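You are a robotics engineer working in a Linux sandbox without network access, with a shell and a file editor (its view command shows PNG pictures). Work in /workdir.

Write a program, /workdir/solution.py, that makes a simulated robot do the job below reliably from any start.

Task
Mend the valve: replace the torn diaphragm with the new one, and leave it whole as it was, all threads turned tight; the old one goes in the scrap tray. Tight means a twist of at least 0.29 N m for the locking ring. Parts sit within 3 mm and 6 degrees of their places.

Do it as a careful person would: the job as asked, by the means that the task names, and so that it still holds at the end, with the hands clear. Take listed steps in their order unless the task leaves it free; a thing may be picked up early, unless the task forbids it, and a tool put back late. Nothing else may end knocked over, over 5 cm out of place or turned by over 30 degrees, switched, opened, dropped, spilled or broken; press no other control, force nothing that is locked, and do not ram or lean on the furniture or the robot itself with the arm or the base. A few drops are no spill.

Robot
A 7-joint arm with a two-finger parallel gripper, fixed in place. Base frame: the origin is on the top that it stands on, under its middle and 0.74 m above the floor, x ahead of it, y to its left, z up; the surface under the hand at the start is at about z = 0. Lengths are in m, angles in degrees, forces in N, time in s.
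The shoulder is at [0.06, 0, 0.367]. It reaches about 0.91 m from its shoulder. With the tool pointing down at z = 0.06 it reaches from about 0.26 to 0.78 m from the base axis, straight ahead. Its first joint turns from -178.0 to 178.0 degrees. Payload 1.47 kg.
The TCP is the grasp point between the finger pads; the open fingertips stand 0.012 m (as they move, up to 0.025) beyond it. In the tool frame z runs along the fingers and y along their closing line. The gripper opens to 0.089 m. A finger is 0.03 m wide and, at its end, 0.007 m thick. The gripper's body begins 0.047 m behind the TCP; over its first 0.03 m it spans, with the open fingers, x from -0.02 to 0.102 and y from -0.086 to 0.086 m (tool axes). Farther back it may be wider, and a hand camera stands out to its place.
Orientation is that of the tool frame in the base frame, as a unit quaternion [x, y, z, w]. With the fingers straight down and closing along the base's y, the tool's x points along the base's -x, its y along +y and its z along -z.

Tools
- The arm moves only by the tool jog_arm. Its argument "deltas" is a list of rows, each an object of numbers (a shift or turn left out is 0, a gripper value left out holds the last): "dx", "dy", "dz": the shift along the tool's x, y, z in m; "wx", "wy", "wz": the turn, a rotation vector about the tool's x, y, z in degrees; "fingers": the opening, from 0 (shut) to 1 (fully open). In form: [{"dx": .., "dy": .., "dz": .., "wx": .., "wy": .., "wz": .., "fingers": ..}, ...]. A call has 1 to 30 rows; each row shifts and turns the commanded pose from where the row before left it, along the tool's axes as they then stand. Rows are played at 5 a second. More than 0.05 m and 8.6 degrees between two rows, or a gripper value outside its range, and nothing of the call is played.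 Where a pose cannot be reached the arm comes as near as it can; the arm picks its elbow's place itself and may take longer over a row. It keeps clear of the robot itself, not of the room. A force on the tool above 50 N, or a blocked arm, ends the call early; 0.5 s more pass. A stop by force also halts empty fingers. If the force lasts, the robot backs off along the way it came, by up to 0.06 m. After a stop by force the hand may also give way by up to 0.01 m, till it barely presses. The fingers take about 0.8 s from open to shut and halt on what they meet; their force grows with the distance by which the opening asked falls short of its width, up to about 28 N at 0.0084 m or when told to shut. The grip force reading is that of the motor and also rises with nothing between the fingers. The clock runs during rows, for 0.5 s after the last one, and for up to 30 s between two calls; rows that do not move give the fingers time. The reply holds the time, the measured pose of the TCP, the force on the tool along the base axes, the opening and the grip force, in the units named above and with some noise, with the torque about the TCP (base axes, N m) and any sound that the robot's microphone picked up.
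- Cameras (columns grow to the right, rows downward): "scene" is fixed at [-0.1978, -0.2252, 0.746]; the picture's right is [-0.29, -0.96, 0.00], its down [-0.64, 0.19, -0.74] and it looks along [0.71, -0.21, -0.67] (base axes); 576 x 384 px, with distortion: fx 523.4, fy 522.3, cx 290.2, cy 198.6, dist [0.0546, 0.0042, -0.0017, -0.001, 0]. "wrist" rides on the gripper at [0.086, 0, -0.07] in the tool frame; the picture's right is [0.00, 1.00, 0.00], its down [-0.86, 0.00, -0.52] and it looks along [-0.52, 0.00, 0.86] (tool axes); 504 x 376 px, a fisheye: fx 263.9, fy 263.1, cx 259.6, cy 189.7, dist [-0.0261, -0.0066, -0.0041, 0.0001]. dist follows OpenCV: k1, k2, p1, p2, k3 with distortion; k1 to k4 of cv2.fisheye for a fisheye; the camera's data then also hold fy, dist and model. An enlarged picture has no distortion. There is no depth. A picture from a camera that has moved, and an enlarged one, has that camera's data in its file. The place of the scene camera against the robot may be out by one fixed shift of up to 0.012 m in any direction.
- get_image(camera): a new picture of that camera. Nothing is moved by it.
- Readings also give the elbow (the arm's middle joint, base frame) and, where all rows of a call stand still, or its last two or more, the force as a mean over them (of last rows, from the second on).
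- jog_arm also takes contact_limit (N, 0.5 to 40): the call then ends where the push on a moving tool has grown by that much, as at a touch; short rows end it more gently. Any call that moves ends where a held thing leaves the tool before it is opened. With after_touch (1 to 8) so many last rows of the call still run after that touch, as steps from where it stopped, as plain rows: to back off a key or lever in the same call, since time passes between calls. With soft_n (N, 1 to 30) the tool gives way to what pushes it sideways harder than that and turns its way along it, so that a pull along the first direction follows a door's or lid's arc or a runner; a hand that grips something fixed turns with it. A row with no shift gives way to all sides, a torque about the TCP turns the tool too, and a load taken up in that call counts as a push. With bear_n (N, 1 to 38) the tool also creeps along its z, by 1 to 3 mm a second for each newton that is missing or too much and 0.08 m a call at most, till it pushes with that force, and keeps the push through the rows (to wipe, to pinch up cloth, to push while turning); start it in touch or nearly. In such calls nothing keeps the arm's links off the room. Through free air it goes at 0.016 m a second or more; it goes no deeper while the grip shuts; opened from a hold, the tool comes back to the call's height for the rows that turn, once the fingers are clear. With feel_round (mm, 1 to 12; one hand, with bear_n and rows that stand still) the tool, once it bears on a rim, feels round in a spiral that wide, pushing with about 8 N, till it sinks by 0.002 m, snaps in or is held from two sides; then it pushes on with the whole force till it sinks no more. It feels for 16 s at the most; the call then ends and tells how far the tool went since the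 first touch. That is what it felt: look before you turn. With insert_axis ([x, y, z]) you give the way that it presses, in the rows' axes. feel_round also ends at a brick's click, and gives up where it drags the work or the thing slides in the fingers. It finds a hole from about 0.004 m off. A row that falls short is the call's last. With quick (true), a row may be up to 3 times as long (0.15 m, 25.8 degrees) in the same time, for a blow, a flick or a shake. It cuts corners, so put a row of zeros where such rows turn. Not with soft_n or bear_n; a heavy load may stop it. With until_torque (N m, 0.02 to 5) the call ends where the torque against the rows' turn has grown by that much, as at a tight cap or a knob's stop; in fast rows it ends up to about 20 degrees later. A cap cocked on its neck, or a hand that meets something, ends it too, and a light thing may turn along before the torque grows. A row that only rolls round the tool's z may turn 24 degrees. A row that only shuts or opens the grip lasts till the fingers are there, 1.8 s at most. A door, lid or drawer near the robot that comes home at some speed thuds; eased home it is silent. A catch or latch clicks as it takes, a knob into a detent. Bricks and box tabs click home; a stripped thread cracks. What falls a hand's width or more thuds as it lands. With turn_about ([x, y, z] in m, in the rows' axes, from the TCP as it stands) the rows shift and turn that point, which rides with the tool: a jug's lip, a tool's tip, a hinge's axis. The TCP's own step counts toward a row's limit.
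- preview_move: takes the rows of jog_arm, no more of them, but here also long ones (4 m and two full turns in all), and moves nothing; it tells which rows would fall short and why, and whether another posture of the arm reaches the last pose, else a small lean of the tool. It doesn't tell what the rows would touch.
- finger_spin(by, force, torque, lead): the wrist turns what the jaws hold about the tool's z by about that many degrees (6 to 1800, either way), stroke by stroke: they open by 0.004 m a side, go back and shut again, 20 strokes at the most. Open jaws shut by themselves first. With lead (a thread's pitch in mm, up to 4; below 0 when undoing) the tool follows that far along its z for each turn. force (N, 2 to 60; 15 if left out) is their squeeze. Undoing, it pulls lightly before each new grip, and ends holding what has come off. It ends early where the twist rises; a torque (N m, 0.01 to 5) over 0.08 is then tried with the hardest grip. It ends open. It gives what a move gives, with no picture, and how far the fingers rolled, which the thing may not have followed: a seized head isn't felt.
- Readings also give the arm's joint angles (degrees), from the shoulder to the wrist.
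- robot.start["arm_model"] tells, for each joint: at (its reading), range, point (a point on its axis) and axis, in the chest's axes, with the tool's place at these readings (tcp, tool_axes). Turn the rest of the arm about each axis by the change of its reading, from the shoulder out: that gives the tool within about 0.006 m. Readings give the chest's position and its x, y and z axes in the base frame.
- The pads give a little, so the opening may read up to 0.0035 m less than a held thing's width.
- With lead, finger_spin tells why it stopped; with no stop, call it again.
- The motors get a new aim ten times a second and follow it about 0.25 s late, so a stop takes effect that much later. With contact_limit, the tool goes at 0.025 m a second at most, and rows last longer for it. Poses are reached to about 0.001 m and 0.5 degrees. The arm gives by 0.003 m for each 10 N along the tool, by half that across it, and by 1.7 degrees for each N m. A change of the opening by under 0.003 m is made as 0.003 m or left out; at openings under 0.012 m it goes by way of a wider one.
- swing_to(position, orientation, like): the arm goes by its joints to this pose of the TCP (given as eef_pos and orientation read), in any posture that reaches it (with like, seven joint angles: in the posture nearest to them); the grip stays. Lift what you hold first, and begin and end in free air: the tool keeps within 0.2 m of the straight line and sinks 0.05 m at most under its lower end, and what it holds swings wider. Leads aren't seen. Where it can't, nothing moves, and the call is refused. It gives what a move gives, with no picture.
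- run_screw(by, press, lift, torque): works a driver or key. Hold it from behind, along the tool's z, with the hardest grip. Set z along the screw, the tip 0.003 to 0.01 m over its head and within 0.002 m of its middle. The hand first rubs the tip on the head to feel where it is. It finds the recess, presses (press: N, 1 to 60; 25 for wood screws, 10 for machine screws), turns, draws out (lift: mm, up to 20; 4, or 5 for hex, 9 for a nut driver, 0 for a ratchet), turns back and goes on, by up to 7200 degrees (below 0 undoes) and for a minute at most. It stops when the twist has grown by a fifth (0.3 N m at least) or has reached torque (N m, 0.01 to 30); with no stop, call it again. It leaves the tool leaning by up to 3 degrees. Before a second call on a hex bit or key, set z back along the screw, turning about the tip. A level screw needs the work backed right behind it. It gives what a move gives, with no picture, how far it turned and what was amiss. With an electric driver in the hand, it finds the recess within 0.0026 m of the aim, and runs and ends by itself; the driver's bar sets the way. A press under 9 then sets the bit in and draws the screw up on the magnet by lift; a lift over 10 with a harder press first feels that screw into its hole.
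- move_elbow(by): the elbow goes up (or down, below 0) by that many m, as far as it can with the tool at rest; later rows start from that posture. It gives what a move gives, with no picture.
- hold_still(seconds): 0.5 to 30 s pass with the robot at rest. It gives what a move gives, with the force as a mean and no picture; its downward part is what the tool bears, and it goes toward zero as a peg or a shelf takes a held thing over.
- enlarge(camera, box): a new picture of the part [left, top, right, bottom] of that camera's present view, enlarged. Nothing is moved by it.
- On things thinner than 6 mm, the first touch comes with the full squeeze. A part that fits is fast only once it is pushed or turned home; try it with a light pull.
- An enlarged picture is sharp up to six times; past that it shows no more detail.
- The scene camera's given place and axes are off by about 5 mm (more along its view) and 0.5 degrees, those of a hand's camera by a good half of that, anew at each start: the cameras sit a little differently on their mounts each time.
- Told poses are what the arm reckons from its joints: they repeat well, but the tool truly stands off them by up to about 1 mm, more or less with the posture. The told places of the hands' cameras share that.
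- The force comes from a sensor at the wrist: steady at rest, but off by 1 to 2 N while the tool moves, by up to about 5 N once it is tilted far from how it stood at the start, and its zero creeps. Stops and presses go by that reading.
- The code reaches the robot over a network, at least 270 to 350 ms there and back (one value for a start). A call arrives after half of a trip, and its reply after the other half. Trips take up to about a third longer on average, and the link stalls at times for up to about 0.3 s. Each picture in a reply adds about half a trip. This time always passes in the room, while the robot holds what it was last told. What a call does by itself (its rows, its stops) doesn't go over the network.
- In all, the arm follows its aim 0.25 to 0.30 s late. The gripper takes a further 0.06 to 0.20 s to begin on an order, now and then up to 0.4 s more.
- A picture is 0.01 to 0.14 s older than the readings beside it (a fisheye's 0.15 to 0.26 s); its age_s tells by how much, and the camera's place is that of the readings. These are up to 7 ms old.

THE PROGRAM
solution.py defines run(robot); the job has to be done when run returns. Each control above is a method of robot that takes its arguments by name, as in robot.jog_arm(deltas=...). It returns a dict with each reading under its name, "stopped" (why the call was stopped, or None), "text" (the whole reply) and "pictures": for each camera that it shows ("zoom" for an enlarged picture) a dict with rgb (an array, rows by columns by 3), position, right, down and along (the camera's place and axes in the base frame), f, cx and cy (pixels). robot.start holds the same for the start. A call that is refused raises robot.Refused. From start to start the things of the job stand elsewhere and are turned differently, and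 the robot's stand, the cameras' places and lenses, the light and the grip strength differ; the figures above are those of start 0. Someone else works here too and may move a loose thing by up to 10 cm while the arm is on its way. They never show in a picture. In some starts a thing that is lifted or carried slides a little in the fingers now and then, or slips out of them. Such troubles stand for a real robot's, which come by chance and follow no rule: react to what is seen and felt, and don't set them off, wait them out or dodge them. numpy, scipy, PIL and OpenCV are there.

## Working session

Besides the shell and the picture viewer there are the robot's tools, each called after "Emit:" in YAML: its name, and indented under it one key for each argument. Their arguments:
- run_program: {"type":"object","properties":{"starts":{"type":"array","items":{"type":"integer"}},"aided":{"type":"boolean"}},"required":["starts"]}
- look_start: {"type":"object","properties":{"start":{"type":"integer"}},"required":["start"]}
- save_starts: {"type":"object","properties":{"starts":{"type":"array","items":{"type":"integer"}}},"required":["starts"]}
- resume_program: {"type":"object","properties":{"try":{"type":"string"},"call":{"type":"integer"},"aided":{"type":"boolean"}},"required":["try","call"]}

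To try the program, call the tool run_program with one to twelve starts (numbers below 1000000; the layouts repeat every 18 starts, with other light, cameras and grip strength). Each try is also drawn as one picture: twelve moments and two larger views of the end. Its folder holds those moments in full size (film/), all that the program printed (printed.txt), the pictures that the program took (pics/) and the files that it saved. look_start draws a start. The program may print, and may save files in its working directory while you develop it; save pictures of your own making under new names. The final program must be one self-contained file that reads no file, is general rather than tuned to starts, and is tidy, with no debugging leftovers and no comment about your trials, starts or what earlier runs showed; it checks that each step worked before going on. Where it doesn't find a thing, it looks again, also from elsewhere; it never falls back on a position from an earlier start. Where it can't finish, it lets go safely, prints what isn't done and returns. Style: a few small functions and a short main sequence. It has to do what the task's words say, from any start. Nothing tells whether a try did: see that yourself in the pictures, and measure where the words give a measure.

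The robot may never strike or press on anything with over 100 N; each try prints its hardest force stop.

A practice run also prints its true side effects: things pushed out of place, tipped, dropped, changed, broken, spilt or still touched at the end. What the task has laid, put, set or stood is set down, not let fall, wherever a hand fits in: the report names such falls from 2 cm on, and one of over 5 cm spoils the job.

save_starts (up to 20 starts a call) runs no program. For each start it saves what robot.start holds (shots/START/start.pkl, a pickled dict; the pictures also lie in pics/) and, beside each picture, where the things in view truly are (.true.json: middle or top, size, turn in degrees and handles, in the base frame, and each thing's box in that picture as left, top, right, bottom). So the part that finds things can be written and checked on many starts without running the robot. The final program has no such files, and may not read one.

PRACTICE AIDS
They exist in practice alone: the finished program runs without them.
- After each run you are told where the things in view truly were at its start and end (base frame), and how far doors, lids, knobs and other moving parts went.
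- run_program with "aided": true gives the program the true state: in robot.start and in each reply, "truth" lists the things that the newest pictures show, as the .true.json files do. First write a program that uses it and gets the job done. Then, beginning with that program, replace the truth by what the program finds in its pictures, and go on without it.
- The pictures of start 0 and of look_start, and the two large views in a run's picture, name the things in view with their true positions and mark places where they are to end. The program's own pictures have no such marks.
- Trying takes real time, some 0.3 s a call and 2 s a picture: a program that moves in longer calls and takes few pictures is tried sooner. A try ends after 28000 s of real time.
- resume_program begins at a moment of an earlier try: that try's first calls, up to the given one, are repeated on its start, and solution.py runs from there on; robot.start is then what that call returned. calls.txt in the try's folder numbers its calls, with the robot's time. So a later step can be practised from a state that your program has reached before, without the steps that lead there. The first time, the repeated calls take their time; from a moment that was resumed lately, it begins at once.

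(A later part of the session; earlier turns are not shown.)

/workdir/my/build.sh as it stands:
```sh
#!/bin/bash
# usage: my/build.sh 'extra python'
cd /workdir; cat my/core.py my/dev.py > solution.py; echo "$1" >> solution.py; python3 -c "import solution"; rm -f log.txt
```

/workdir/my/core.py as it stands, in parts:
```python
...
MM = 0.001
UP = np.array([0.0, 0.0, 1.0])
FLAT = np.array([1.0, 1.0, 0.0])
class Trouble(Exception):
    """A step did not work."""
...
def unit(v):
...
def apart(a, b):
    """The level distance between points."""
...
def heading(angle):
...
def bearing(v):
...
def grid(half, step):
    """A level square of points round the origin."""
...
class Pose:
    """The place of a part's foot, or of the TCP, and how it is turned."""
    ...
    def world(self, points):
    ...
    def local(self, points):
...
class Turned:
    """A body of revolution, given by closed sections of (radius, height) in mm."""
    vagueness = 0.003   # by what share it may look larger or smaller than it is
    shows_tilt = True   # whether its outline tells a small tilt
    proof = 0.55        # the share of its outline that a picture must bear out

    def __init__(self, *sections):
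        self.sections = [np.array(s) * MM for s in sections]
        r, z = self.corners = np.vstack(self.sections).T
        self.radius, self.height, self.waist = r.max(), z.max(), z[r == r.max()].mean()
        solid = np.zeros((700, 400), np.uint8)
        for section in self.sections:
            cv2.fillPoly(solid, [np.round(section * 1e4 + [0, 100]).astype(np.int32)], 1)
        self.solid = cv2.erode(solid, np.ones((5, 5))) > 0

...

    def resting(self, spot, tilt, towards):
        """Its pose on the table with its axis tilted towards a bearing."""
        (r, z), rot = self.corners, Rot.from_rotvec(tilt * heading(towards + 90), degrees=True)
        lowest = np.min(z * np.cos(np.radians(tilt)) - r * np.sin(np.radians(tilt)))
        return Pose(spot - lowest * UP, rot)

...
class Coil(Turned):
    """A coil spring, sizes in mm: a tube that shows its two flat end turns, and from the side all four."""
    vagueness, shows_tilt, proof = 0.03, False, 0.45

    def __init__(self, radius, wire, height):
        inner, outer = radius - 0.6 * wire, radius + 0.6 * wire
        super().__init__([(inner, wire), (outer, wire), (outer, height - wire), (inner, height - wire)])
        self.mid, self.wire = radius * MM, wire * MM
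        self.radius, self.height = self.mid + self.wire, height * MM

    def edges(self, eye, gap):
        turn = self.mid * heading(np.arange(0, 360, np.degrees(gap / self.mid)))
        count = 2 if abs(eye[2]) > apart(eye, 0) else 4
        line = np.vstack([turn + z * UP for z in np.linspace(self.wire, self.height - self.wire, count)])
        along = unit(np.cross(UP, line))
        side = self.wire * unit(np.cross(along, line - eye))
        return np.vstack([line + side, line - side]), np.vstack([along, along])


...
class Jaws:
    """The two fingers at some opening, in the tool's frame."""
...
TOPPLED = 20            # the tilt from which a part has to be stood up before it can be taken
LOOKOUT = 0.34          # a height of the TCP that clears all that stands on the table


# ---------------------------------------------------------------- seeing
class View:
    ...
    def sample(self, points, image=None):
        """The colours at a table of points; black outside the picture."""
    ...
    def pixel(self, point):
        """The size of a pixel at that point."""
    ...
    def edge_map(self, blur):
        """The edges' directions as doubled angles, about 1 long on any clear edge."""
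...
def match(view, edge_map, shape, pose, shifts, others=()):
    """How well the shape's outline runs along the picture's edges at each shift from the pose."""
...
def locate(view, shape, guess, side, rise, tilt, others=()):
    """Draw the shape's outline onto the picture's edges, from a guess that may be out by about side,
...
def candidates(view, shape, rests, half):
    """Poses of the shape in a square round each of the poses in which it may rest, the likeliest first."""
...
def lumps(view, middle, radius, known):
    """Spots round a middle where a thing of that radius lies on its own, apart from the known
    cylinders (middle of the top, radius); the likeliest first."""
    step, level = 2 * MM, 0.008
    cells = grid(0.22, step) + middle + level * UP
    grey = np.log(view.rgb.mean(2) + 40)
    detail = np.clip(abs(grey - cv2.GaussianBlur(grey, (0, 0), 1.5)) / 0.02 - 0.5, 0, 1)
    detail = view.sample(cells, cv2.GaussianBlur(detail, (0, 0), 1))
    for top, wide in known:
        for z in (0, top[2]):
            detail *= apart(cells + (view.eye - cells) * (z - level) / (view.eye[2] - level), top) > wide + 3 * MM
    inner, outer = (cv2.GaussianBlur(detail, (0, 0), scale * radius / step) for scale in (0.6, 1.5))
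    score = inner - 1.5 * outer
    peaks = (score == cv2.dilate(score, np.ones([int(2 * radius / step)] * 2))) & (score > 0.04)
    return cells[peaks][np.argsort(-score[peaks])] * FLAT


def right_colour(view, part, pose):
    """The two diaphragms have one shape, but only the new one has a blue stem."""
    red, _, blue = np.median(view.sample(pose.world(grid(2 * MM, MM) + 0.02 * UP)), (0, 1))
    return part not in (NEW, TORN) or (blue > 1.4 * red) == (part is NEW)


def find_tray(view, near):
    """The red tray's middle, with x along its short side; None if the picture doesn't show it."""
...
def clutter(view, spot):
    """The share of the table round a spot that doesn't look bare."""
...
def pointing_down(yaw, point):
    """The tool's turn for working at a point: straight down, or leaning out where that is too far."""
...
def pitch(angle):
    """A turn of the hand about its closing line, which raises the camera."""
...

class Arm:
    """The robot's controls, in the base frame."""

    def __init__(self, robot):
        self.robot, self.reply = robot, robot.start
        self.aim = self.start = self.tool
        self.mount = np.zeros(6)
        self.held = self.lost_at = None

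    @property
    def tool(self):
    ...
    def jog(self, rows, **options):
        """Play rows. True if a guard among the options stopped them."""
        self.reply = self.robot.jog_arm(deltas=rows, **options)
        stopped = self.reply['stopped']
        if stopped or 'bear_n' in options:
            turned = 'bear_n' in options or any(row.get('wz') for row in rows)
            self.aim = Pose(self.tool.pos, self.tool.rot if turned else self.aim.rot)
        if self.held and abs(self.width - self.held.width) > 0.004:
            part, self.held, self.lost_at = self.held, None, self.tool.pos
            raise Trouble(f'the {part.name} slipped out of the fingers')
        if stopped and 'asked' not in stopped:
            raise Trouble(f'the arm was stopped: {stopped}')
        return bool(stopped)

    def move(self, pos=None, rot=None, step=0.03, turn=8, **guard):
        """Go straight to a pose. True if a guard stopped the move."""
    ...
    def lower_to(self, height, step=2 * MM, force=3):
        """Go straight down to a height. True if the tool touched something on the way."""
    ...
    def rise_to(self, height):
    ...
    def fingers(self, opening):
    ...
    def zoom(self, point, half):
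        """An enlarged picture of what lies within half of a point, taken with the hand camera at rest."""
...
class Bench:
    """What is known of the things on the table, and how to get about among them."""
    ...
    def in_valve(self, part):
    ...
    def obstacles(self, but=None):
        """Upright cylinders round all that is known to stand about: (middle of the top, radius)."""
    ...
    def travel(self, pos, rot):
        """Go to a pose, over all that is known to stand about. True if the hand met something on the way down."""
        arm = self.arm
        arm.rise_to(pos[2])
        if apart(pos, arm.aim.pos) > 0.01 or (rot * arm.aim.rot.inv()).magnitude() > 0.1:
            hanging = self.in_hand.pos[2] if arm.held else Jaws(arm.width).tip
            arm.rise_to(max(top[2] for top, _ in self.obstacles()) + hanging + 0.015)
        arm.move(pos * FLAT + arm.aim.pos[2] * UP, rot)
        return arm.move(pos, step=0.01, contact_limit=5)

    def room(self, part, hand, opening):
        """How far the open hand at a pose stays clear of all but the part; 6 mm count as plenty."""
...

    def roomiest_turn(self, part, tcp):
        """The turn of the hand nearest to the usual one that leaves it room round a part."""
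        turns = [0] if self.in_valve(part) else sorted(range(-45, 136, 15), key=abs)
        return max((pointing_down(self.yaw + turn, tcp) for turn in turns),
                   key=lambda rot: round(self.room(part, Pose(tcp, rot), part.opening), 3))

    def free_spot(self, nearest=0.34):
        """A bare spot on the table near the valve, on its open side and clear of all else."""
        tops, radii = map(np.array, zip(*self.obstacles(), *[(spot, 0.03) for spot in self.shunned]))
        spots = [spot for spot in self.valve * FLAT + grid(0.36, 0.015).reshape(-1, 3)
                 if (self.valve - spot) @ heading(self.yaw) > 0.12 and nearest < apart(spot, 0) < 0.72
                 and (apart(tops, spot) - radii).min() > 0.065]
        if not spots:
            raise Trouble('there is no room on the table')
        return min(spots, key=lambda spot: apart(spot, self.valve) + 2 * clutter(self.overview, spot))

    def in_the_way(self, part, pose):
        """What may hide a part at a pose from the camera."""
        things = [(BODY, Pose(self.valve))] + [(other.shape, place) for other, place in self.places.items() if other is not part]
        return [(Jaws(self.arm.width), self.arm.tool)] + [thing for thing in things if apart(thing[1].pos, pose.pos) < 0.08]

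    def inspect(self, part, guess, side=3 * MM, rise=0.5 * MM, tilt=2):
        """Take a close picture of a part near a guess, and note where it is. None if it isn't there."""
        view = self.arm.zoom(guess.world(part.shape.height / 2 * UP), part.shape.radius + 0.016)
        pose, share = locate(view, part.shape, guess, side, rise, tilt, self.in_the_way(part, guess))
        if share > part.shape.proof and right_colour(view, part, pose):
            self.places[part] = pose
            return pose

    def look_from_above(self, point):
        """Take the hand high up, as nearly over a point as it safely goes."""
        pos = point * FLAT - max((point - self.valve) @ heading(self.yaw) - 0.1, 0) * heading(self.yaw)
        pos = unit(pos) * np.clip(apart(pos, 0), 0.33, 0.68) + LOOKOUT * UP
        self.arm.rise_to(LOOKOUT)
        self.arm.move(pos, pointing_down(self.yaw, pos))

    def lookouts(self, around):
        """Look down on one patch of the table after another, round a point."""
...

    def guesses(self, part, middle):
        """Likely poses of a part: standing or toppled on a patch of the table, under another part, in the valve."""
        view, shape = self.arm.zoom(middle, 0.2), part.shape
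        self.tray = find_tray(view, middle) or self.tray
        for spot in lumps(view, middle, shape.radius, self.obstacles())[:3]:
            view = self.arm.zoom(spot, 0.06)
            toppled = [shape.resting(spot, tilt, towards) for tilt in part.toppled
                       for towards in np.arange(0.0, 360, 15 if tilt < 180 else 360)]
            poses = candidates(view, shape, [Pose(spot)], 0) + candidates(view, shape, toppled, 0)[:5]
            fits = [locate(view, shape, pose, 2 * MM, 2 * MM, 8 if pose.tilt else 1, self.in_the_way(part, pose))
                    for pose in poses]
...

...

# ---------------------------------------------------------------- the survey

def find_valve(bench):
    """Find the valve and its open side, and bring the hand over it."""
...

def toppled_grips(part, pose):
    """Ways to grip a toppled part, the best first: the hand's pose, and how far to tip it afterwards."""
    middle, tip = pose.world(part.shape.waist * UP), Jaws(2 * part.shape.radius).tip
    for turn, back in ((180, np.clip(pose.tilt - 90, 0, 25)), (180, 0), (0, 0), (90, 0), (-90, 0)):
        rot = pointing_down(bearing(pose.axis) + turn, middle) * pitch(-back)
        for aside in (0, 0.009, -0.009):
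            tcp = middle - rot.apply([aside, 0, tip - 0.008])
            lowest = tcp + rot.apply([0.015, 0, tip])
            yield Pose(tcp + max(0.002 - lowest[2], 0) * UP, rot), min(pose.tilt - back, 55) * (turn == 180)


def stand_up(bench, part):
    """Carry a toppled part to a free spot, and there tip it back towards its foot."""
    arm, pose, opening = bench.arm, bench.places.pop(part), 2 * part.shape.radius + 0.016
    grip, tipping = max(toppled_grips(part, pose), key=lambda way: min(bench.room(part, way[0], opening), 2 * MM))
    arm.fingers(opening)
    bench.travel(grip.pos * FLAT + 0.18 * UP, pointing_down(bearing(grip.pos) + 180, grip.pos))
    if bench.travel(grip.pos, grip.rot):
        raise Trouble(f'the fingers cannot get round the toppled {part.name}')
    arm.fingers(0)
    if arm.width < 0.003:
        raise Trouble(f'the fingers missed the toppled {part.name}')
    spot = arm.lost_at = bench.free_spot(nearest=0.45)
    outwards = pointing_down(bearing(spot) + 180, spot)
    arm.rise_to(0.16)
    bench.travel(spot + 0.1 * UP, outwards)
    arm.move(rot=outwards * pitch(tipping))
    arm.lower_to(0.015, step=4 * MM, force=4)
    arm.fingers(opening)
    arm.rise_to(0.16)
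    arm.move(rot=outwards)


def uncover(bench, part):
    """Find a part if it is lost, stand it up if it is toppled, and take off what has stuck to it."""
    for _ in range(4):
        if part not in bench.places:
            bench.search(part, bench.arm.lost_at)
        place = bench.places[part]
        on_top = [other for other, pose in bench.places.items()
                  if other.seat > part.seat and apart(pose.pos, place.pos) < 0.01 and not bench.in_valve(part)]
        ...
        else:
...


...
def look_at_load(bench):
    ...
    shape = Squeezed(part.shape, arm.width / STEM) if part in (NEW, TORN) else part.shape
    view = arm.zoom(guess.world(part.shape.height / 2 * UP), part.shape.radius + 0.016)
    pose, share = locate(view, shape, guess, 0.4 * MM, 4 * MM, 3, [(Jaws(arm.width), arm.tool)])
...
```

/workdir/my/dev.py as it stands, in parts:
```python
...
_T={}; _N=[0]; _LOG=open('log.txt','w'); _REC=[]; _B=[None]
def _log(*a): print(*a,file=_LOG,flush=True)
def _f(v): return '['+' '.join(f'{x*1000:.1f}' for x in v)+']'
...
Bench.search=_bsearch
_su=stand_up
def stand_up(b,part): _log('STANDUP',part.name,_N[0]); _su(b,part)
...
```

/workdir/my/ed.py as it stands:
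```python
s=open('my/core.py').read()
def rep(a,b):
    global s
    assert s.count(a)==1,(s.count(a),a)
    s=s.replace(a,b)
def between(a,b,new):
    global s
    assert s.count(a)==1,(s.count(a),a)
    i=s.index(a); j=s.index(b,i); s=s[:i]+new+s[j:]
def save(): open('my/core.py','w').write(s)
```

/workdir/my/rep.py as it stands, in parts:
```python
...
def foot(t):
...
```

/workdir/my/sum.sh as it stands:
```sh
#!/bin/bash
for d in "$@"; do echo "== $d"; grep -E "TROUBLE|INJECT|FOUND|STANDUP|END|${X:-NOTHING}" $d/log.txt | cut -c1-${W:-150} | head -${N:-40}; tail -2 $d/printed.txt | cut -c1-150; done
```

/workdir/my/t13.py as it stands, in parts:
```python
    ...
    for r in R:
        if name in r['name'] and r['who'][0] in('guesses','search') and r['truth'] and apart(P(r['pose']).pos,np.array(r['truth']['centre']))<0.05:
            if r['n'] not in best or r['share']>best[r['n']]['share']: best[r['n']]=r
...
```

View /workdir/my/t.png

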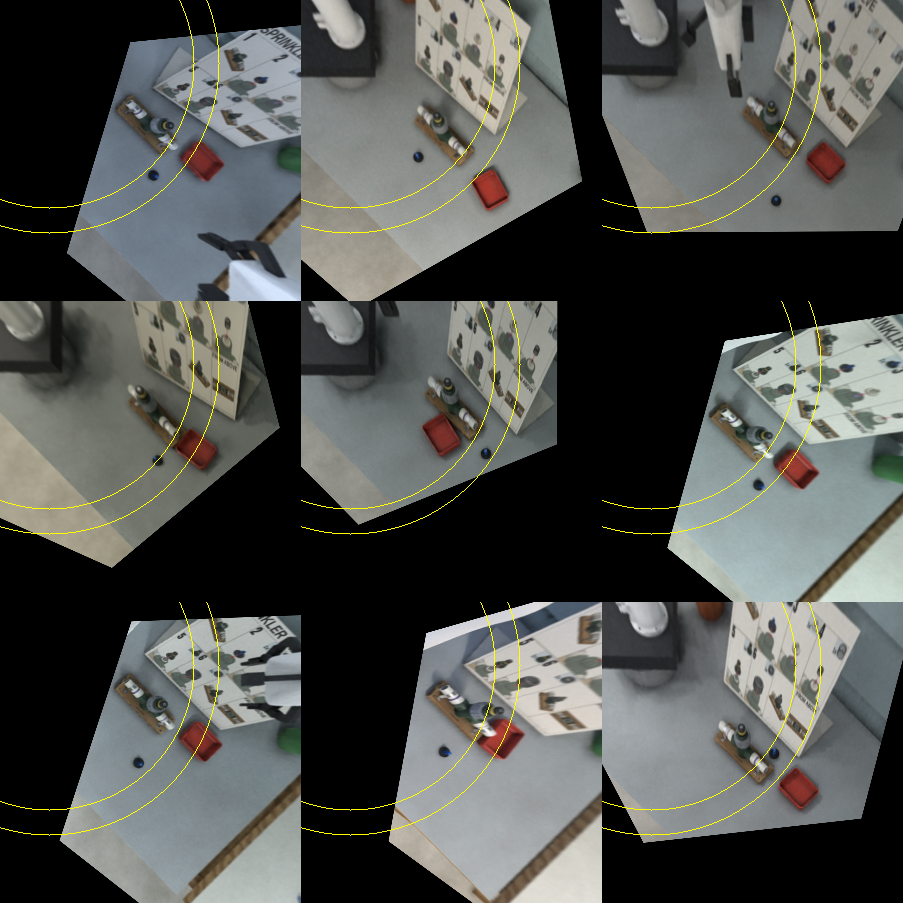

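```bash
cd /workdir && python3 - <<'E'
exec(open('my/ed.py').read())
rep('''    proof = 0.55        # the share of its outline that a picture must bear out
''','''    proof = 0.55        # the share of its outline that a picture must bear out
    hint = 0.55         # that share in a picture from high above
''')
rep("    vagueness, shows_tilt, proof = 0.03, False, 0.45\n","    vagueness, shows_tilt, proof, hint = 0.03, False, 0.45, 0.3\n")
rep('''    detail = view.sample(cells, cv2.GaussianBlur(detail, (0, 0), 1))
''','''    detail = view.sample(cells, cv2.GaussianBlur(detail, (0, 0), 1)) * (apart(cells, view.eye) < 0.29)
''')
rep('''def right_colour(view''','''def stands_out(view, shape, pose):
    """How much better the outline runs along the picture's edges at the pose than beside it."""
    shifts = np.vstack([0 * UP, 2.2 * shape.radius * heading(np.arange(0.0, 360, 15))])
    here, *beside = match(view, view.edge_map(0.6 * MM / view.pixel(pose.pos)), shape, pose, shifts)
    return here - np.quantile(beside, 0.9)


def right_colour(view''')
rep('''class Arm:
''','''def outwards(point):
    """The tool's turn straight down at a point with the camera away from the robot: the wrist's mid-turn."""
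    return pointing_down(bearing(point) + 180, point)


def in_reach(hand):
    """Whether the arm's length and the wrist's turn allow a pose of the hand."""
    x, y, z = hand.local(SHOULDER)
    roll = (bearing(hand.pos) - bearing(hand.rot.apply([1, 0, 0])) + 180) % 360 - 180
    return np.hypot(np.hypot(x, y) - 0.076, z + 0.247) < 0.635 and abs(roll) < 165


class Arm:
''')
rep('''LOOKOUT = 0.34 ''','''SHOULDER = np.array([0.06, 0.0, 0.367])
LOOKOUT = 0.34 ''')
rep('''        if self.held and abs(self.width''','''        if 'out of reach' in self.reply['text']:
            self.aim = self.tool
            raise Trouble('the arm does not reach there')
        if self.held and abs(self.width''')
rep('''        arm.move(pos * FLAT + arm.aim.pos[2] * UP, rot)
        return arm.move(pos, step=0.01, contact_limit=5)
''','''        over = pos * FLAT + arm.aim.pos[2] * UP
        if over[2] > 0.2 and apart(over, 0) > FARTHEST_LOOKOUT:
            arm.move(unit(pos * FLAT) * FARTHEST_LOOKOUT + over[2] * UP, rot)
            over[2] = 0.2
        arm.move(over, rot)
        return arm.move(pos, step=0.01, contact_limit=5)
''')
rep("np.clip(apart(pos, 0), 0.33, 0.68)","np.clip(apart(pos, 0), 0.33, FARTHEST_LOOKOUT)")
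rep('''# a height of the TCP that clears all that stands on the table
''','''# a height of the TCP that clears all that stands on the table
FARTHEST_LOOKOUT = 0.68
''')
between('''    def roomiest_turn(''','''    def in_the_way(''','''    def roomiest_turn(self, part, tcp):
        """The turn of the hand nearest to the usual one that leaves it room round a part."""
        turns = [0] if self.in_valve(part) else sorted(range(-45, 136, 15), key=abs)
        hands = [Pose(tcp, pointing_down(self.yaw + turn, tcp)) for turn in turns]
        return max(hands, key=lambda hand: (in_reach(hand), round(self.room(part, hand, part.opening), 3))).rot

    def free_spot(self, tipping=0.0):
        """A bare spot on the table near the valve, on its open side and clear of all else.
        A hand that is to tip outwards there needs it farther out, with a lane behind it."""
        tops, radii = map(np.array, zip(*self.obstacles(), *[(spot, 0.03) for spot in self.shunned]))

        def squeeze(spot, lane=0.0):
            return max(0, *(0.065 - np.min(apart(tops, spot - s * unit(spot)) - radii) for s in np.linspace(0, lane, 4)))
        spots = [spot for spot in self.valve * FLAT + grid(0.45, 0.015).reshape(-1, 3)
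                 if 0.12 < (self.valve - spot) @ heading(self.yaw) < 0.33
                 and 0.34 + 0.003 * tipping < apart(spot, 0) < 0.72 and not squeeze(spot)]
        if not spots:
            raise Trouble('there is no room on the table')
        return min(spots, key=lambda spot: apart(spot, self.valve) + 2 * clutter(self.overview, spot)
                   + 100 * squeeze(spot, 0.0025 * tipping))

''')
between('''    def guesses(self''','''

# ---------------------------------------------------------------- the survey''','''    def recognise(self, part, spot):
        """The pose, standing or toppled, in which a close picture of a spot on the table shows the part, or None."""
        view, shape = self.arm.zoom(spot, 0.06), part.shape
        tops, radii = map(np.array, zip(*self.obstacles()))
        toppled = [shape.resting(spot, tilt, towards) for tilt in part.toppled
                   for towards in np.arange(0.0, 360, 15 if tilt < 180 else 360)]
        fits = {}
        for guess in candidates(view, shape, [Pose(spot)], 0) + candidates(view, shape, toppled, 0)[:5]:
            pose, share = locate(view, shape, guess, 2 * MM, 2 * MM, 8 if guess.tilt else 1, self.in_the_way(part, guess))
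            contrast = stands_out(view, shape, pose)
            if share > shape.hint and contrast > 0.18 and right_colour(view, part, pose):
                fits[pose] = share + contrast
        return max((pose for pose in fits if (apart(tops, shape.middle(pose)) > radii).all()), key=fits.get, default=None)

    def search(self, part, around):
        """Find a part that isn't where it was expected: on the table, where it has to show from two
        places, or under another part, or in the valve."""
        arm, middle = self.arm, part.shape.middle
        arm.lost_at = around
        self.places.pop(part, None)
        hideouts = [pose.pos * FLAT for other, pose in self.places.items() if other.seat > part.seat]
        for patch in self.lookouts(around):
            view = arm.zoom(patch, 0.2)
            self.tray = find_tray(view, patch) or self.tray
            spots = lumps(view, patch, part.shape.radius, self.obstacles())[:3]
            for first in filter(None, (self.recognise(part, spot) for spot in spots)):
                self.look_from_above(first.pos - 0.08 * unit(FLAT * (arm.tool.pos - first.pos)))
                second = self.recognise(part, middle(first) * FLAT)
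                if second and apart(middle(first), middle(second)) < 7 * MM:
                    self.places[part] = second
                    return
            for spot in filter(view.shows, [*hideouts, self.valve + part.seat * UP]):
                if self.inspect(part, Pose(spot), rise=2 * MM):
                    return
        raise Trouble(f'the {part.name} cannot be found')
''')
rep('''    def resting(self''','''    def middle(self, pose):
        return pose.world(self.height / 2 * UP)

    def resting(self''')
rep("self.arm.zoom(guess.world(part.shape.height / 2 * UP), part.shape.radius + 0.016)","self.arm.zoom(part.shape.middle(guess), part.shape.radius + 0.016)")
rep("view = arm.zoom(guess.world(part.shape.height / 2 * UP), part.shape.radius + 0.016)","view = arm.zoom(part.shape.middle(guess), part.shape.radius + 0.016)")
between('''def toppled_grips(''','''def uncover(''','''def toppled_grips(part, pose):
    """Ways to grip a toppled part, the best first: the hand's pose, and how far to tip the hand afterwards."""
    waist, tip = pose.world(part.shape.waist * UP), Jaws(2 * part.shape.radius).tip
    for back in (np.clip(pose.tilt - 90, 0, 30), 0):
        for turn in (180, 0, 90, -90):
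            rot = pointing_down(bearing(pose.axis) + turn, waist) * pitch(-back)
            tipping = min(pose.tilt - back - 40, 80) if turn == 180 or pose.tilt > 160 else 0
            for aside in (0, 0.007, -0.007, 0.012, -0.012) if tipping or not back else ():
                tcp = waist - rot.apply([aside, 0, tip - 0.008])
                lowest = tcp + rot.apply([0.015, 0, tip])
                yield Pose(tcp + max(0.002 - lowest[2], 0) * UP, rot), tipping


def stand_up(bench, part):
    """Carry a toppled part to a free spot, and there tip it back towards its foot."""
    arm, pose, opening = bench.arm, bench.places.pop(part), 2 * part.shape.radius + 0.016
    grip, tipping = max(toppled_grips(part, pose),
                        key=lambda way: (in_reach(way[0]), min(bench.room(part, way[0], opening), 4 * MM)))
    spot = bench.free_spot(tipping)
    arm.fingers(opening)
    bench.travel(grip.pos * FLAT + 0.18 * UP, outwards(grip.pos))
    try:
        if bench.travel(grip.pos, grip.rot):
            raise Trouble(f'the fingers cannot get round the toppled {part.name}')
        arm.fingers(0)
        if arm.width < 0.003:
            raise Trouble(f'the fingers missed the toppled {part.name}')
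        arm.rise_to(0.16)
        arm.move(rot=outwards(grip.pos))
        arm.lost_at, rot = spot, outwards(spot) * pitch(tipping)
        arm.move(spot + 0.16 * UP, outwards(spot))
        arm.move(spot + 0.14 * UP - rot.apply(0.017 * UP), rot)
        arm.lower_to(0.02, step=5 * MM, force=4)
        arm.fingers(opening)
    finally:
        arm.rise_to(0.16)
        arm.move(rot=outwards(arm.aim.pos))


''')
save()
s=open('my/dev.py').read()
s=s.replace("""_su=stand_up""","""_rec=Bench.recognise
def _brec(b,part,spot):
    p=_rec(b,part,spot); t=_T.get(part.name)
    _log('  RECOG',part.name,_N[0],_f(spot),'true' if apart(spot,np.array(t['centre']))<0.035 else 'false',(f'-> tilt {p.tilt:.0f} err '+_f(part.shape.middle(p)-t['centre'])) if p else 'none'); return p
Bench.recognise=_brec
_so=stands_out
def stands_out(*a): x=_so(*a); _log(f'     stands {x:.2f}'); return x
_su=stand_up""")
open('my/dev.py','w').write(s)
E
sed -i "s/'guesses'/'recognise'/g" my/t13.py
my/build.sh "DROP={'spring':1,'plate':1}; TOPPLE=0.8"; cd my; python3 - <<'E'
from core import *
for r,z in ((0.72,0.34),(0.70,0.34),(0.68,0.34),(0.74,0.03),(0.78,0.06),(0.8,0.03),(0.75,0.2),(0.8,0.2),(0.8,0.13)):
    p=r*heading(-45.)+z*UP; print(r,z,in_reach(Pose(p,pointing_down(45,p))))
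E
```

```text
0.72 0.34 False
0.7 0.34 True
0.68 0.34 True
0.74 0.03 True
0.78 0.06 False
0.8 0.03 False
0.75 0.2 True
0.8 0.2 False
0.8 0.13 True
```

Emit:
run_program:
  starts: [115,127,121,128]
  aided: true

```text
start 115: the program ran to its end; ended at 350 s after 214 calls; force stops 0; side effects: none; picture: runs/024_start115/film.png
truly, at the start (base frame, m): new diaphragm middle [0.52, -0.428, 0.011], turned -96.0 degrees; valve bonnet middle [0.41, -0.198, 0.093], turned -45.0 degrees; locking ring middle [0.41, -0.198, 0.074], turned -45.0 degrees; valve scrap top [0.622, -0.34, 0.004], turned -45.0 degrees
truly, at the end (base frame, m): new diaphragm middle [0.52, -0.428, 0.011], turned -96.0 degrees; support plate middle [0.41, -0.198, 0.077], turned -45.0 degrees; valve spring middle [0.05, -0.204, 0.012], turned -168.0 degrees; valve bonnet middle [0.38, -0.363, 0.021], turned -45.0 degrees; locking ring middle [0.32, -0.289, 0.012], turned 111.0 degrees; torn diaphragm middle [0.41, -0.198, 0.077], turned -45.0 degrees; valve scrap top [0.622, -0.34, 0.004], turned -45.0 degrees
Trying again, as the valve spring slipped out of the fingers.
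Trying again, as the arm was stopped: stopped in row 9: the arm was blocked (arm near the robot's body); the commanded pose is now the measured one.
Trying again, as the arm was stopped: stopped in row 3: the arm was blocked (arm near the robot's body); the commanded pose is now the measured one.
Stopped, as the arm was stopped: stopped in row 4: the arm was blocked (arm near the robot's body); the commanded pose is now the measured one. Not done: park the valve spring, park the support plate, scrap the torn diaphragm, fit the new diaphragm, fit the support plate, fit the valve spring, fit the valve bonnet, fit the locking ring

start 127: the program ran to its end; ended at 1054 s after 697 calls; force stops 0; side effects: valve spring on the floor; picture: runs/024_start127/film.png
truly, at the start (base frame, m): new diaphragm middle [0.45, -0.329, 0.011], turned 84.0 degrees; valve bonnet middle [0.481, -0.198, 0.093], turned -45.0 degrees; locking ring middle [0.481, -0.198, 0.074], turned -45.0 degrees; valve scrap top [0.625, -0.417, 0.004], turned -50.0 degrees
truly, at the end (base frame, m): new diaphragm middle [0.482, -0.198, 0.077], turned 83.0 degrees; support plate middle [0.482, -0.198, 0.077], turned -48.0 degrees; valve bonnet middle [0.316, -0.198, 0.021], turned -39.0 degrees; locking ring middle [0.376, -0.273, 0.012], turned 109.0 degrees; torn diaphragm middle [0.62, -0.415, 0.015], turned -45.0 degrees; valve scrap top [0.626, -0.418, 0.004], turned -50.0 degrees; leaflet middle [0.722, -0.112, 0.133], turned -36.0 degrees; scrap tray middle [0.626, -0.418, 0.012], turned -50.0 degrees
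Trying again, as the valve spring slipped out of the fingers.
Trying again, as the support plate slipped out of the fingers.
Trying again, as the arm was stopped: stopped in row 17: the arm was blocked (hand on something outside); the commanded pose is now the measured one.
Trying again, as the support plate slipped out of the fingers.
Trying again, as the valve spring slipped out of the fingers.
Trying again, as the valve spring cannot be found.
Trying again, as the valve spring cannot be found.
Stopped, as the valve spring cannot be found. Not done: fit the valve spring, fit the valve bonnet, fit the locking ring

start 121: the program ran to its end; ended at 1227 s after 732 calls; force stops 1, the hardest at 50 N; side effects: none; picture: runs/024_start121/film.png
truly, at the start (base frame, m): new diaphragm middle [0.416, -0.19, 0.011], turned -90.0 degrees; valve bonnet middle [0.304, -0.233, 0.093], turned -45.0 degrees; locking ring middle [0.304, -0.233, 0.074], turned -45.0 degrees; valve scrap top [0.516, -0.375, 0.004], turned -45.0 degrees; leaflet middle [0.554, -0.095, 0.133], turned -39.0 degrees
truly, at the end (base frame, m): valve bonnet middle [0.304, -0.233, 0.093], turned -43.0 degrees; locking ring middle [0.304, -0.233, 0.074], turned -75.0 degrees; torn diaphragm middle [0.519, -0.372, 0.015], turned -41.0 degrees; valve scrap top [0.516, -0.375, 0.004], turned -45.0 degrees; leaflet middle [0.554, -0.095, 0.133], turned -39.0 degrees; scrap tray middle [0.516, -0.375, 0.012], turned -45.0 degrees
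Trying again, as the valve spring slipped out of the fingers.
Trying again, as the support plate slipped out of the fingers.
Trying again, as the support plate slipped out of the fingers.
Trying again, as the arm was stopped: stopped in row 1: the force on the tool passed its limit at 50 N (the readings are from after the stop); the commanded pose is now the measured one.
Trying again, as the valve spring slipped out of the fingers.
The valve is mended.

start 128: the program ran to its end; ended at 531 s after 349 calls; force stops 0; side effects: none; picture: runs/024_start128/film.png
truly, at the start (base frame, m): new diaphragm middle [0.271, -0.383, 0.011], turned 173.0 degrees; valve bonnet middle [0.375, -0.304, 0.093], turned -45.0 degrees; locking ring middle [0.375, -0.304, 0.074], turned -45.0 degrees; valve scrap top [0.556, -0.521, 0.004], turned 119.0 degrees; leaflet middle [0.482, -0.086, 0.133], turned -42.0 degrees
truly, at the end (base frame, m): new diaphragm middle [0.271, -0.383, 0.011], turned 173.0 degrees; support plate middle [0.375, -0.304, 0.077], turned -45.0 degrees; valve spring middle [0.338, -0.457, 0.007], turned -104.0 degrees; valve bonnet middle [0.21, -0.303, 0.021], turned -45.0 degrees; locking ring middle [0.344, -0.453, 0.012], turned 112.0 degrees; torn diaphragm middle [0.375, -0.304, 0.077], turned -45.0 degrees; valve scrap top [0.556, -0.521, 0.004], turned 119.0 degrees; leaflet middle [0.482, -0.086, 0.133], turned -42.0 degrees; scrap tray middle [0.556, -0.521, 0.012], turned 119.0 degrees
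Trying again, as the valve spring slipped out of the fingers.
Trying again, as the valve spring cannot be found.
Trying again, as the valve spring cannot be found.
Stopped, as the valve spring cannot be found. Not done: park the valve spring, park the support plate, scrap the torn diaphragm, fit the new diaphragm, fit the support plate, fit the valve spring, fit the valve bonnet, fit the locking ring
```

```bash
cd /workdir && W=130 my/sum.sh runs/024_*; grep -h RECOG runs/024_*/log.txt | awk '{print $2,$3,$8,($9=="none"?"none":"hit")}' | sort | uniq -c
```

```text
== runs/024_start115
INJECT valve spring row 3 of 7
TROUBLE 182 the valve spring slipped out of the fingers
FOUND valve spring 209 [52.4 -210.5 11.7] tilt 89 bearing 105 err [0.6 0.2 -0.1] true [0.05, -0.204, 0.012] 90
STANDUP valve spring 209
TROUBLE 212 the arm was stopped: stopped in row 9: the arm was blocked (arm near the robot's body); the commanded pose is now the 
TROUBLE 213 the arm was stopped: stopped in row 3: the arm was blocked (arm near the robot's body); the commanded pose is now the 
NOTFOUND valve spring 213  true [0.05, -0.204, 0.012] 90
TROUBLE 214 the arm was stopped: stopped in row 4: the arm was blocked (arm near the robot's body); the commanded pose is now the 
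NOTFOUND valve spring 214  true [0.05, -0.204, 0.012] 90
END 214
Trying again, as the arm was stopped: stopped in row 3: the arm was blocked (arm near the robot's body); the commanded pose is now the measured one.
Stopped, as the arm was stopped: stopped in row 4: the arm was blocked (arm near the robot's body); the commanded pose is now the measured one. Not do
== runs/024_start121
INJECT valve spring row 5 of 9
TROUBLE 168 the valve spring slipped out of the fingers
FOUND valve spring 178 [320.0 -375.7 11.6] tilt 89 bearing -78 err [-0.5 0.5 -0.4] true [0.322, -0.383, 0.012] 90
STANDUP valve spring 178
FOUND valve spring 211 [337.7 -463.6 11.8] tilt 89 bearing 44 err [2.7 3.3 -0.1] true [0.34, -0.462, 0.012] 90
STANDUP valve spring 211
FOUND valve spring 234 [435.3 -555.2 0.1] tilt 0 bearing -151 err [1.3 1.8 0.1] true [0.434, -0.557, 0.007] 180
FOUND valve spring 252 [501.9 -588.0 0.1] tilt 0 bearing -147 err [1.9 2.0 0.1] true [0.5, -0.59, 0.007] 180
INJECT support plate row 8 of 10
TROUBLE 303 the support plate slipped out of the fingers
FOUND support plate 312 [270.7 -486.4 0.4] tilt 0 bearing -134 err [0.7 1.6 0.4] true [0.27, -0.488, 0.007] 0
INJECT support plate row 4 of 10
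TROUBLE 436 the support plate slipped out of the fingers
FOUND support plate 445 [256.9 -378.5 16.6] tilt 134 bearing 41 err [0.7 0.8 0.8] true [0.26, -0.376, 0.011] 134
STANDUP support plate 445
TROUBLE 451 the arm was stopped: stopped in row 1: the force on the tool passed its limit at 50 N (the readings are from after the
FOUND support plate 463 [163.9 -409.3 0.4] tilt 0 bearing -137 err [0.8 0.7 0.4] true [0.163, -0.41, 0.007] 0
INJECT valve spring row 2 of 9
TROUBLE 529 the valve spring slipped out of the fingers
FOUND valve spring 538 [283.3 -474.0 11.9] tilt 91 bearing 45 err [1.2 2.0 -0.2] true [0.287, -0.471, 0.012] 90
STANDUP valve spring 538
FOUND valve spring 561 [437.2 -552.8 -0.1] tilt 0 bearing -107 err [1.2 1.2 -0.1] true [0.436, -0.554, 0.007] 0
END 732
Trying again, as the valve spring slipped out of the fingers.
The valve is mended.
== runs/024_start127
INJECT valve spring row 4 of 8
TROUBLE 145 the valve spring slipped out of the fingers
FOUND valve spring 154 [536.9 -335.8 -0.2] tilt 0 bearing -105 err [-0.1 1.2 -0.2] true [0.537, -0.337, 0.007] 180
INJECT support plate row 7 of 11
TROUBLE 192 the support plate slipped out of the fingers
FOUND support plate 204 [454.9 -436.1 15.2] tilt 170 bearing 22 err [0.0 0.4 0.3] true [0.456, -0.436, 0.008] 173
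STANDUP support plate 204
TROUBLE 215 the arm was stopped: stopped in row 17: the arm was blocked (hand on something outside); the commanded pose is now the
FOUND support plate 227 [433.1 -556.8 0.4] tilt 0 bearing -104 err [0.1 0.1 0.4] true [0.433, -0.557, 0.007] 0
INJECT support plate row 1 of 11
TROUBLE 347 the support plate slipped out of the fingers
FOUND support plate 356 [521.0 -535.6 0.1] tilt 0 bearing -111 err [-0.0 0.3 0.1] true [0.521, -0.536, 0.007] 0
INJECT valve spring row 1 of 8
TROUBLE 420 the valve spring slipped out of the fingers
TROUBLE 514 the valve spring cannot be found
NOTFOUND valve spring 514  true [1.09, -1.894, -0.728] 90
TROUBLE 614 the valve spring cannot be found
NOTFOUND valve spring 614  true [1.09, -1.894, -0.728] 90
TROUBLE 697 the valve spring cannot be found
NOTFOUND valve spring 697  true [1.09, -1.894, -0.728] 90
END 697
Trying again, as the valve spring cannot be found.
Stopped, as the valve spring cannot be found. Not done: fit the valve spring, fit the valve bonnet, fit the locking ring
== runs/024_start128
INJECT valve spring row 4 of 8
TROUBLE 139 the valve spring slipped out of the fingers
TROUBLE 209 the valve spring cannot be found
NOTFOUND valve spring 209  true [0.338, -0.457, 0.007] 180
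TROUBLE 279 the valve spring cannot be found
NOTFOUND valve spring 279  true [0.338, -0.457, 0.007] 180
TROUBLE 349 the valve spring cannot be found
NOTFOUND valve spring 349  true [0.338, -0.457, 0.007] 180
END 349
Trying again, as the valve spring cannot be found.
Stopped, as the valve spring cannot be found. Not done: park the valve spring, park the support plate, scrap the torn diaphragm, fit the new diaphragm
     12 support plate true hit
     16 valve spring false hit
    110 valve spring false none
     17 valve spring true hit
      6 valve spring true none
```

```bash
cd /workdir && show(){ awk -v a=$2 -v b=$3 '{ if (match($0,/^ +#[0-9]+/)) n=substr($1,2)+0; if(n>=a && n<=b) print }' runs/$1/log.txt | grep -v "stands\|recognise" | cut -c1-${4:-135}; }; show 024_start121 184 196; echo; show 024_start121 216 224; echo; show 024_start121 235 243;  echo; show 024_start121 446 454; echo; show 024_start127 209 219
```

```text
   #184 t318.6 1  p[333.3 -379.8 29.6] w14.1 F[-0.2, 0.2, -0.3] M0.01  
   #185 t320.9 7  p[333.0 -380.2 161.3] w14.1 F[0.4, 0.3, 0.2] M0.0  
      MOVED valve spring [321.0 -383.0 6.0]->[321.0 -383.0 137.0] tilt 89
   #186 t323.3 8  p[333.3 -379.7 161.1] w14.1 F[0.0, 0.8, 0.0] M0.01  
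      MOVED valve spring [321.0 -383.0 137.0]->[325.0 -371.0 137.0] tilt 89
   #187 t324.9 4  p[348.5 -472.4 160.5] w14.1 F[0.0, 0.9, -0.3] M0.0  
      MOVED valve spring [325.0 -371.0 137.0]->[341.0 -464.0 136.0] tilt 89
   #188 t326.0 1  p[349.0 -472.9 158.1] w14.1 F[0.2, 0.6, 0.1] M0.0  
   #189 t332.5 28 contact_limit=4 p[349.4 -472.2 29.2] w14.1 F[-0.4, 0.4, 0.4] M0.01 STOP 
      MOVED valve spring [341.0 -464.0 134.0]->[342.0 -463.0 5.0] tilt 90
   #190 t333.9 1  p[349.4 -472.2 29.2] w40.5 F[0.1, -0.1, -0.2] M0.01  
   #191 t336.1 7  p[348.8 -471.9 159.8] w40.5 F[0.1, 0.7, -0.7] M0.0  
   #192 t337.2 1  p[349.0 -472.9 159.9] w40.5 F[0.1, 0.7, -0.6] M0.0  
SEARCH valve spring 192
   #193 t339.8 9  p[349.1 -472.6 339.9] w40.5 F[0.1, 0.1, -0.1] M0.02  
   #194 t342.9 11  p[349.0 -473.4 340.0] w40.5 F[-0.3, 0.7, -0.3] M0.01  
   #195 t344.2 zoom seconds=0.5 p[348.9 -473.5 340.0] w40.5 F[-0.1, 0.8, -0.2] M0.0  

   #216 t382.3 16 contact_limit=5 p[342.9 -459.7 29.6] w40.5 F[0.3, 0.7, -0.1] M0.0  
   #217 t383.9 1  p[342.7 -459.9 29.6] w25.3 F[0.1, 0.9, 0.2] M0.01  
   #218 t386.2 7  p[342.6 -459.7 160.4] w25.3 F[0.0, 1.1, -0.9] M0.01  
      MOVED valve spring [341.0 -462.0 5.0]->[341.0 -462.0 136.0] tilt 90
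   #219 t389.6 13  p[342.6 -459.8 159.9] w25.3 F[0.1, 0.6, -0.7] M0.0  
      MOVED valve spring [341.0 -462.0 136.0]->[341.0 -459.0 135.0] tilt 90
   #220 t391.5 5  p[440.1 -562.8 159.8] w25.3 F[0.4, 0.6, -0.4] M0.0  
      MOVED valve spring [341.0 -459.0 135.0]->[438.0 -562.0 135.0] tilt 90
   #221 t393.7 7  p[431.4 -553.0 152.4] w25.3 F[-0.2, 0.2, -0.6] M0.01  
      MOVED valve spring [438.0 -562.0 135.0]->[438.0 -563.0 132.0] tilt 140
   #222 t400.1 27 contact_limit=4 p[432.8 -554.2 27.6] w25.3 F[0.2, 0.9, 0.1] M-0.07 STOP 
      MOVED valve spring [438.0 -563.0 132.0]->[440.0 -564.0 8.0] tilt 140
   #223 t401.5 1  p[432.2 -553.4 27.6] w39.5 F[0.3, 0.7, -0.7] M-0.09  
      MOVED valve spring [440.0 -564.0 8.0]->[434.0 -557.0 0.0] tilt 180
   #224 t403.9 7  p[431.9 -553.0 159.7] w39.5 F[0.2, 0.8, -0.1] M-0.06  

   #235 t420.7 1  p[418.6 -534.8 339.4] w39.5 F[0.2, 0.8, -0.9] M0.0  
   #236 t422.5 5  p[434.8 -555.3 199.6] w39.5 F[-0.1, 0.2, -0.3] M0.0  
   #237 t429.3 15 contact_limit=5 p[435.2 -554.6 51.4] w39.5 F[-0.2, 0.7, -0.1] M0.0  
      MOVED valve spring [434.0 -557.0 0.0]->[500.0 -590.0 0.0] tilt 180
   #238 t430.6 zoom seconds=0.5 p[434.9 -554.8 51.3] w39.5 F[-0.3, 0.7, -0.2] M0.0  
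  SEE #239 valve spring reach_round<take share 0.01 at [432.4 -549.9 0.1] tilt 0.0 dguess [-2.8 5.3 0.0] err [-67.6 40.1 0.1] ttilt 180
SEARCH valve spring 239
   #240 t435.0 15  p[434.1 -555.2 337.9] w39.5 F[0.0, 0.5, -0.7] M0.01  
   #241 t436.2 1  p[419.3 -534.9 339.5] w39.5 F[-0.5, 0.4, -0.2] M0.0  
   #242 t437.5 zoom seconds=0.5 p[419.1 -535.2 339.2] w39.5 F[-0.5, 0.6, -0.3] M0.0  

   #446 t741.7 1  p[180.4 -404.7 340.2] w54.7 F[0.4, 0.2, -0.5] M0.01  
   #447 t744.8 11  p[248.8 -368.5 339.9] w54.7 F[-0.4, 0.6, -0.3] M0.0  
   #448 t752.0 16 contact_limit=5 p[248.4 -368.4 179.6] w54.7 F[0.0, 0.5, -0.1] M0.01  
   #449 t753.0 1  p[249.3 -368.3 179.6] w54.7 F[0.0, 0.9, 0.1] M0.0  
   #450 t759.7 15 contact_limit=5 p[249.2 -368.0 32.3] w54.7 F[-0.2, 0.7, -0.3] M0.0  
   #451 t761.4 1  p[251.1 -370.9 38.9] w14.8 F[0.2, 2.1, 2.2] M0.01 STOP NOTE stops so far: 1, the hardest at 50 N | stopped in row 1: 
      MOVED support plate [260.0 -376.0 4.0]->[258.0 -383.0 9.0] tilt 113
TROUBLE 451 the arm was stopped: stopped in row 1: the force on the tool passed its limit at 50 N (the readings are from after the stop
   #452 t763.6 7  p[250.3 -369.4 159.0] w14.8 F[0.0, 0.8, -0.4] M-0.01  NOTE stops so far: 1, the hardest at 50 N
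      MOVED support plate [258.0 -383.0 9.0]->[257.0 -382.0 129.0] tilt 113
   #453 t764.6 1  p[250.7 -369.6 158.8] w14.8 F[-0.1, 0.8, -0.4] M-0.01  NOTE stops so far: 1, the hardest at 50 N
   #454 t766.1 1  p[250.6 -369.7 158.8] w30.8 F[-0.1, 0.4, -0.5] M-0.01  NOTE heard: thud | stops so far: 1, the hardest at 50 N
      MOVED support plate [256.0 -383.0 129.0]->[163.0 -410.0 0.0] tilt 0
SEARCH support plate 454

   #209 t387.7 15 contact_limit=5 p[447.6 -439.1 30.7] w54.8 F[-0.2, -0.5, 0.6] M0.02  
   #210 t389.2 1  p[447.6 -438.7 30.3] w37.2 F[-0.4, -0.3, 0.8] M0.02  
   #211 t391.4 7  p[446.2 -438.4 158.9] w37.2 F[-0.2, -0.4, 0.3] M0.01  
      MOVED support plate [456.0 -435.0 1.0]->[454.0 -435.0 130.0] tilt 173
   #212 t395.4 15  p[446.2 -438.7 159.7] w37.2 F[-0.2, -0.4, 0.1] M-0.01  
      MOVED support plate [454.0 -435.0 130.0]->[449.0 -442.0 129.0] tilt 157
   #213 t396.6 2  p[450.0 -497.9 159.8] w37.2 F[0.3, 0.0, 0.1] M-0.01  
      MOVED support plate [449.0 -442.0 129.0]->[452.0 -501.0 129.0] tilt 157
   #214 t399.7 10  p[439.2 -485.0 142.7] w37.2 F[-1.5, -1.0, -0.5] M0.25  
      MOVED support plate [452.0 -501.0 129.0]->[455.0 -503.0 135.0] tilt 77
   #215 t404.8 25 contact_limit=4 p[440.1 -485.2 81.7] w37.2 F[-1.9, -0.9, -0.5] M0.28 STOP NOTE the wrist leant on something, up to 51
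      MOVED support plate [455.0 -503.0 135.0]->[456.0 -504.0 74.0] tilt 77
TROUBLE 215 the arm was stopped: stopped in row 17: the arm was blocked (hand on something outside); the commanded pose is now the meas
   #216 t406.6 4  p[439.8 -485.1 160.2] w37.2 F[-1.3, -1.0, -0.6] M0.23  NOTE hardest press of base, trunk or arm so far: 49 N | stops 
      MOVED support plate [456.0 -504.0 74.0]->[456.0 -503.0 152.0] tilt 77
   #217 t409.6 10  p[440.3 -485.2 160.7] w37.2 F[-0.2, -0.3, 0.3] M0.0  NOTE hardest press of base, trunk or arm so far: 49 N | stops s
      MOVED support plate [456.0 -503.0 152.0]->[442.0 -488.0 130.0] tilt 157
   #218 t411.1 1  p[440.1 -485.1 160.3] w53.2 F[-0.2, -0.3, 0.3] M0.0  NOTE heard: thud | hardest press of base, trunk or arm so far: 4
      MOVED support plate [442.0 -488.0 130.0]->[433.0 -557.0 0.0] tilt 0
SEARCH support plate 218
   #219 t413.7 9  p[440.3 -484.6 340.0] w53.2 F[-0.1, -0.1, 0.2] M-0.02  NOTE hardest press of base, trunk or arm so far: 49 N | stops 
```

```bash
cd /workdir && cat > solution.py <<'E'
import numpy as np
def run(robot):
    robot.get_image(camera='wrist')
    robot.enlarge(camera='wrist',box=[180,200,340,360])
    for w in (48,44,41,38,35,30):
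        r=robot.jog_arm(deltas=[{'fingers':w/89}])
        print(w,r['eef_pos'],r['gripper_width'],r['grip_force'],r['force'],r['stopped'],[(t['centre'],t['tilt']) for t in r.get('truth',[]) if t['name']=='support plate'])
        if w in(41,35): robot.enlarge(camera='wrist',box=[180,200,340,360])
E
sed -n 448,453p runs/024_start121/calls.txt | cut -c1-150
```

```text
448 752.0 s jog_arm
449 753.0 s jog_arm
450 759.7 s jog_arm
451 761.4 s jog_arm
452 763.6 s jog_arm
453 764.6 s jog_arm
```

Emit:
resume_program:
  try: "024_start121"
  call: 450
  aided: true

```text
start 121: the program ran to its end; ended at 770 s after 10 calls; force stops 0; side effects: none; picture: runs/025_start121/film.png
truly, at the start (base frame, m): new diaphragm middle [0.416, -0.19, 0.011], turned -90.0 degrees; valve bonnet middle [0.304, -0.233, 0.093], turned -45.0 degrees; locking ring middle [0.304, -0.233, 0.074], turned -45.0 degrees; valve scrap top [0.516, -0.375, 0.004], turned -45.0 degrees; leaflet middle [0.554, -0.095, 0.133], turned -39.0 degrees
truly, at the end (base frame, m): new diaphragm middle [0.304, -0.234, 0.077], turned -85.0 degrees; support plate middle [0.26, -0.376, 0.011], turned 72.0 degrees; valve spring middle [0.348, -0.474, 0.007], turned -138.0 degrees; valve bonnet middle [0.29, -0.399, 0.021], turned -45.0 degrees; locking ring middle [0.211, -0.321, 0.012], turned 110.0 degrees; torn diaphragm middle [0.519, -0.372, 0.015], turned -41.0 degrees; valve scrap top [0.516, -0.375, 0.004], turned -45.0 degrees; scrap tray middle [0.516, -0.375, 0.012], turned -45.0 degrees; leaflet middle [0.554, -0.095, 0.133], turned -39.0 degrees
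48 [0.2491, -0.3677, 0.0327] 0.0481 0.0 [0.0, 0.8, -0.3] None [([0.26, -0.376, 0.011], 134)]
44 [0.2491, -0.3677, 0.0326] 0.0441 0.1 [-0.3, 0.6, -0.4] None [([0.26, -0.376, 0.011], 134)]
41 [0.249, -0.3677, 0.0326] 0.0409 0.0 [-0.3, 0.9, -0.3] None [([0.26, -0.376, 0.011], 134)]
38 [0.249, -0.3677, 0.0325] 0.038 0.0 [-0.3, 0.8, -0.4] None [([0.26, -0.376, 0.011], 134)]
35 [0.249, -0.3677, 0.0325] 0.0348 0.0 [-0.2, 0.6, -0.3] None [([0.26, -0.376, 0.011], 134)]
30 [0.249, -0.3677, 0.0325] 0.03 0.0 [-0.2, 0.5, -0.2] None [([0.26, -0.376, 0.011], 134)]
```

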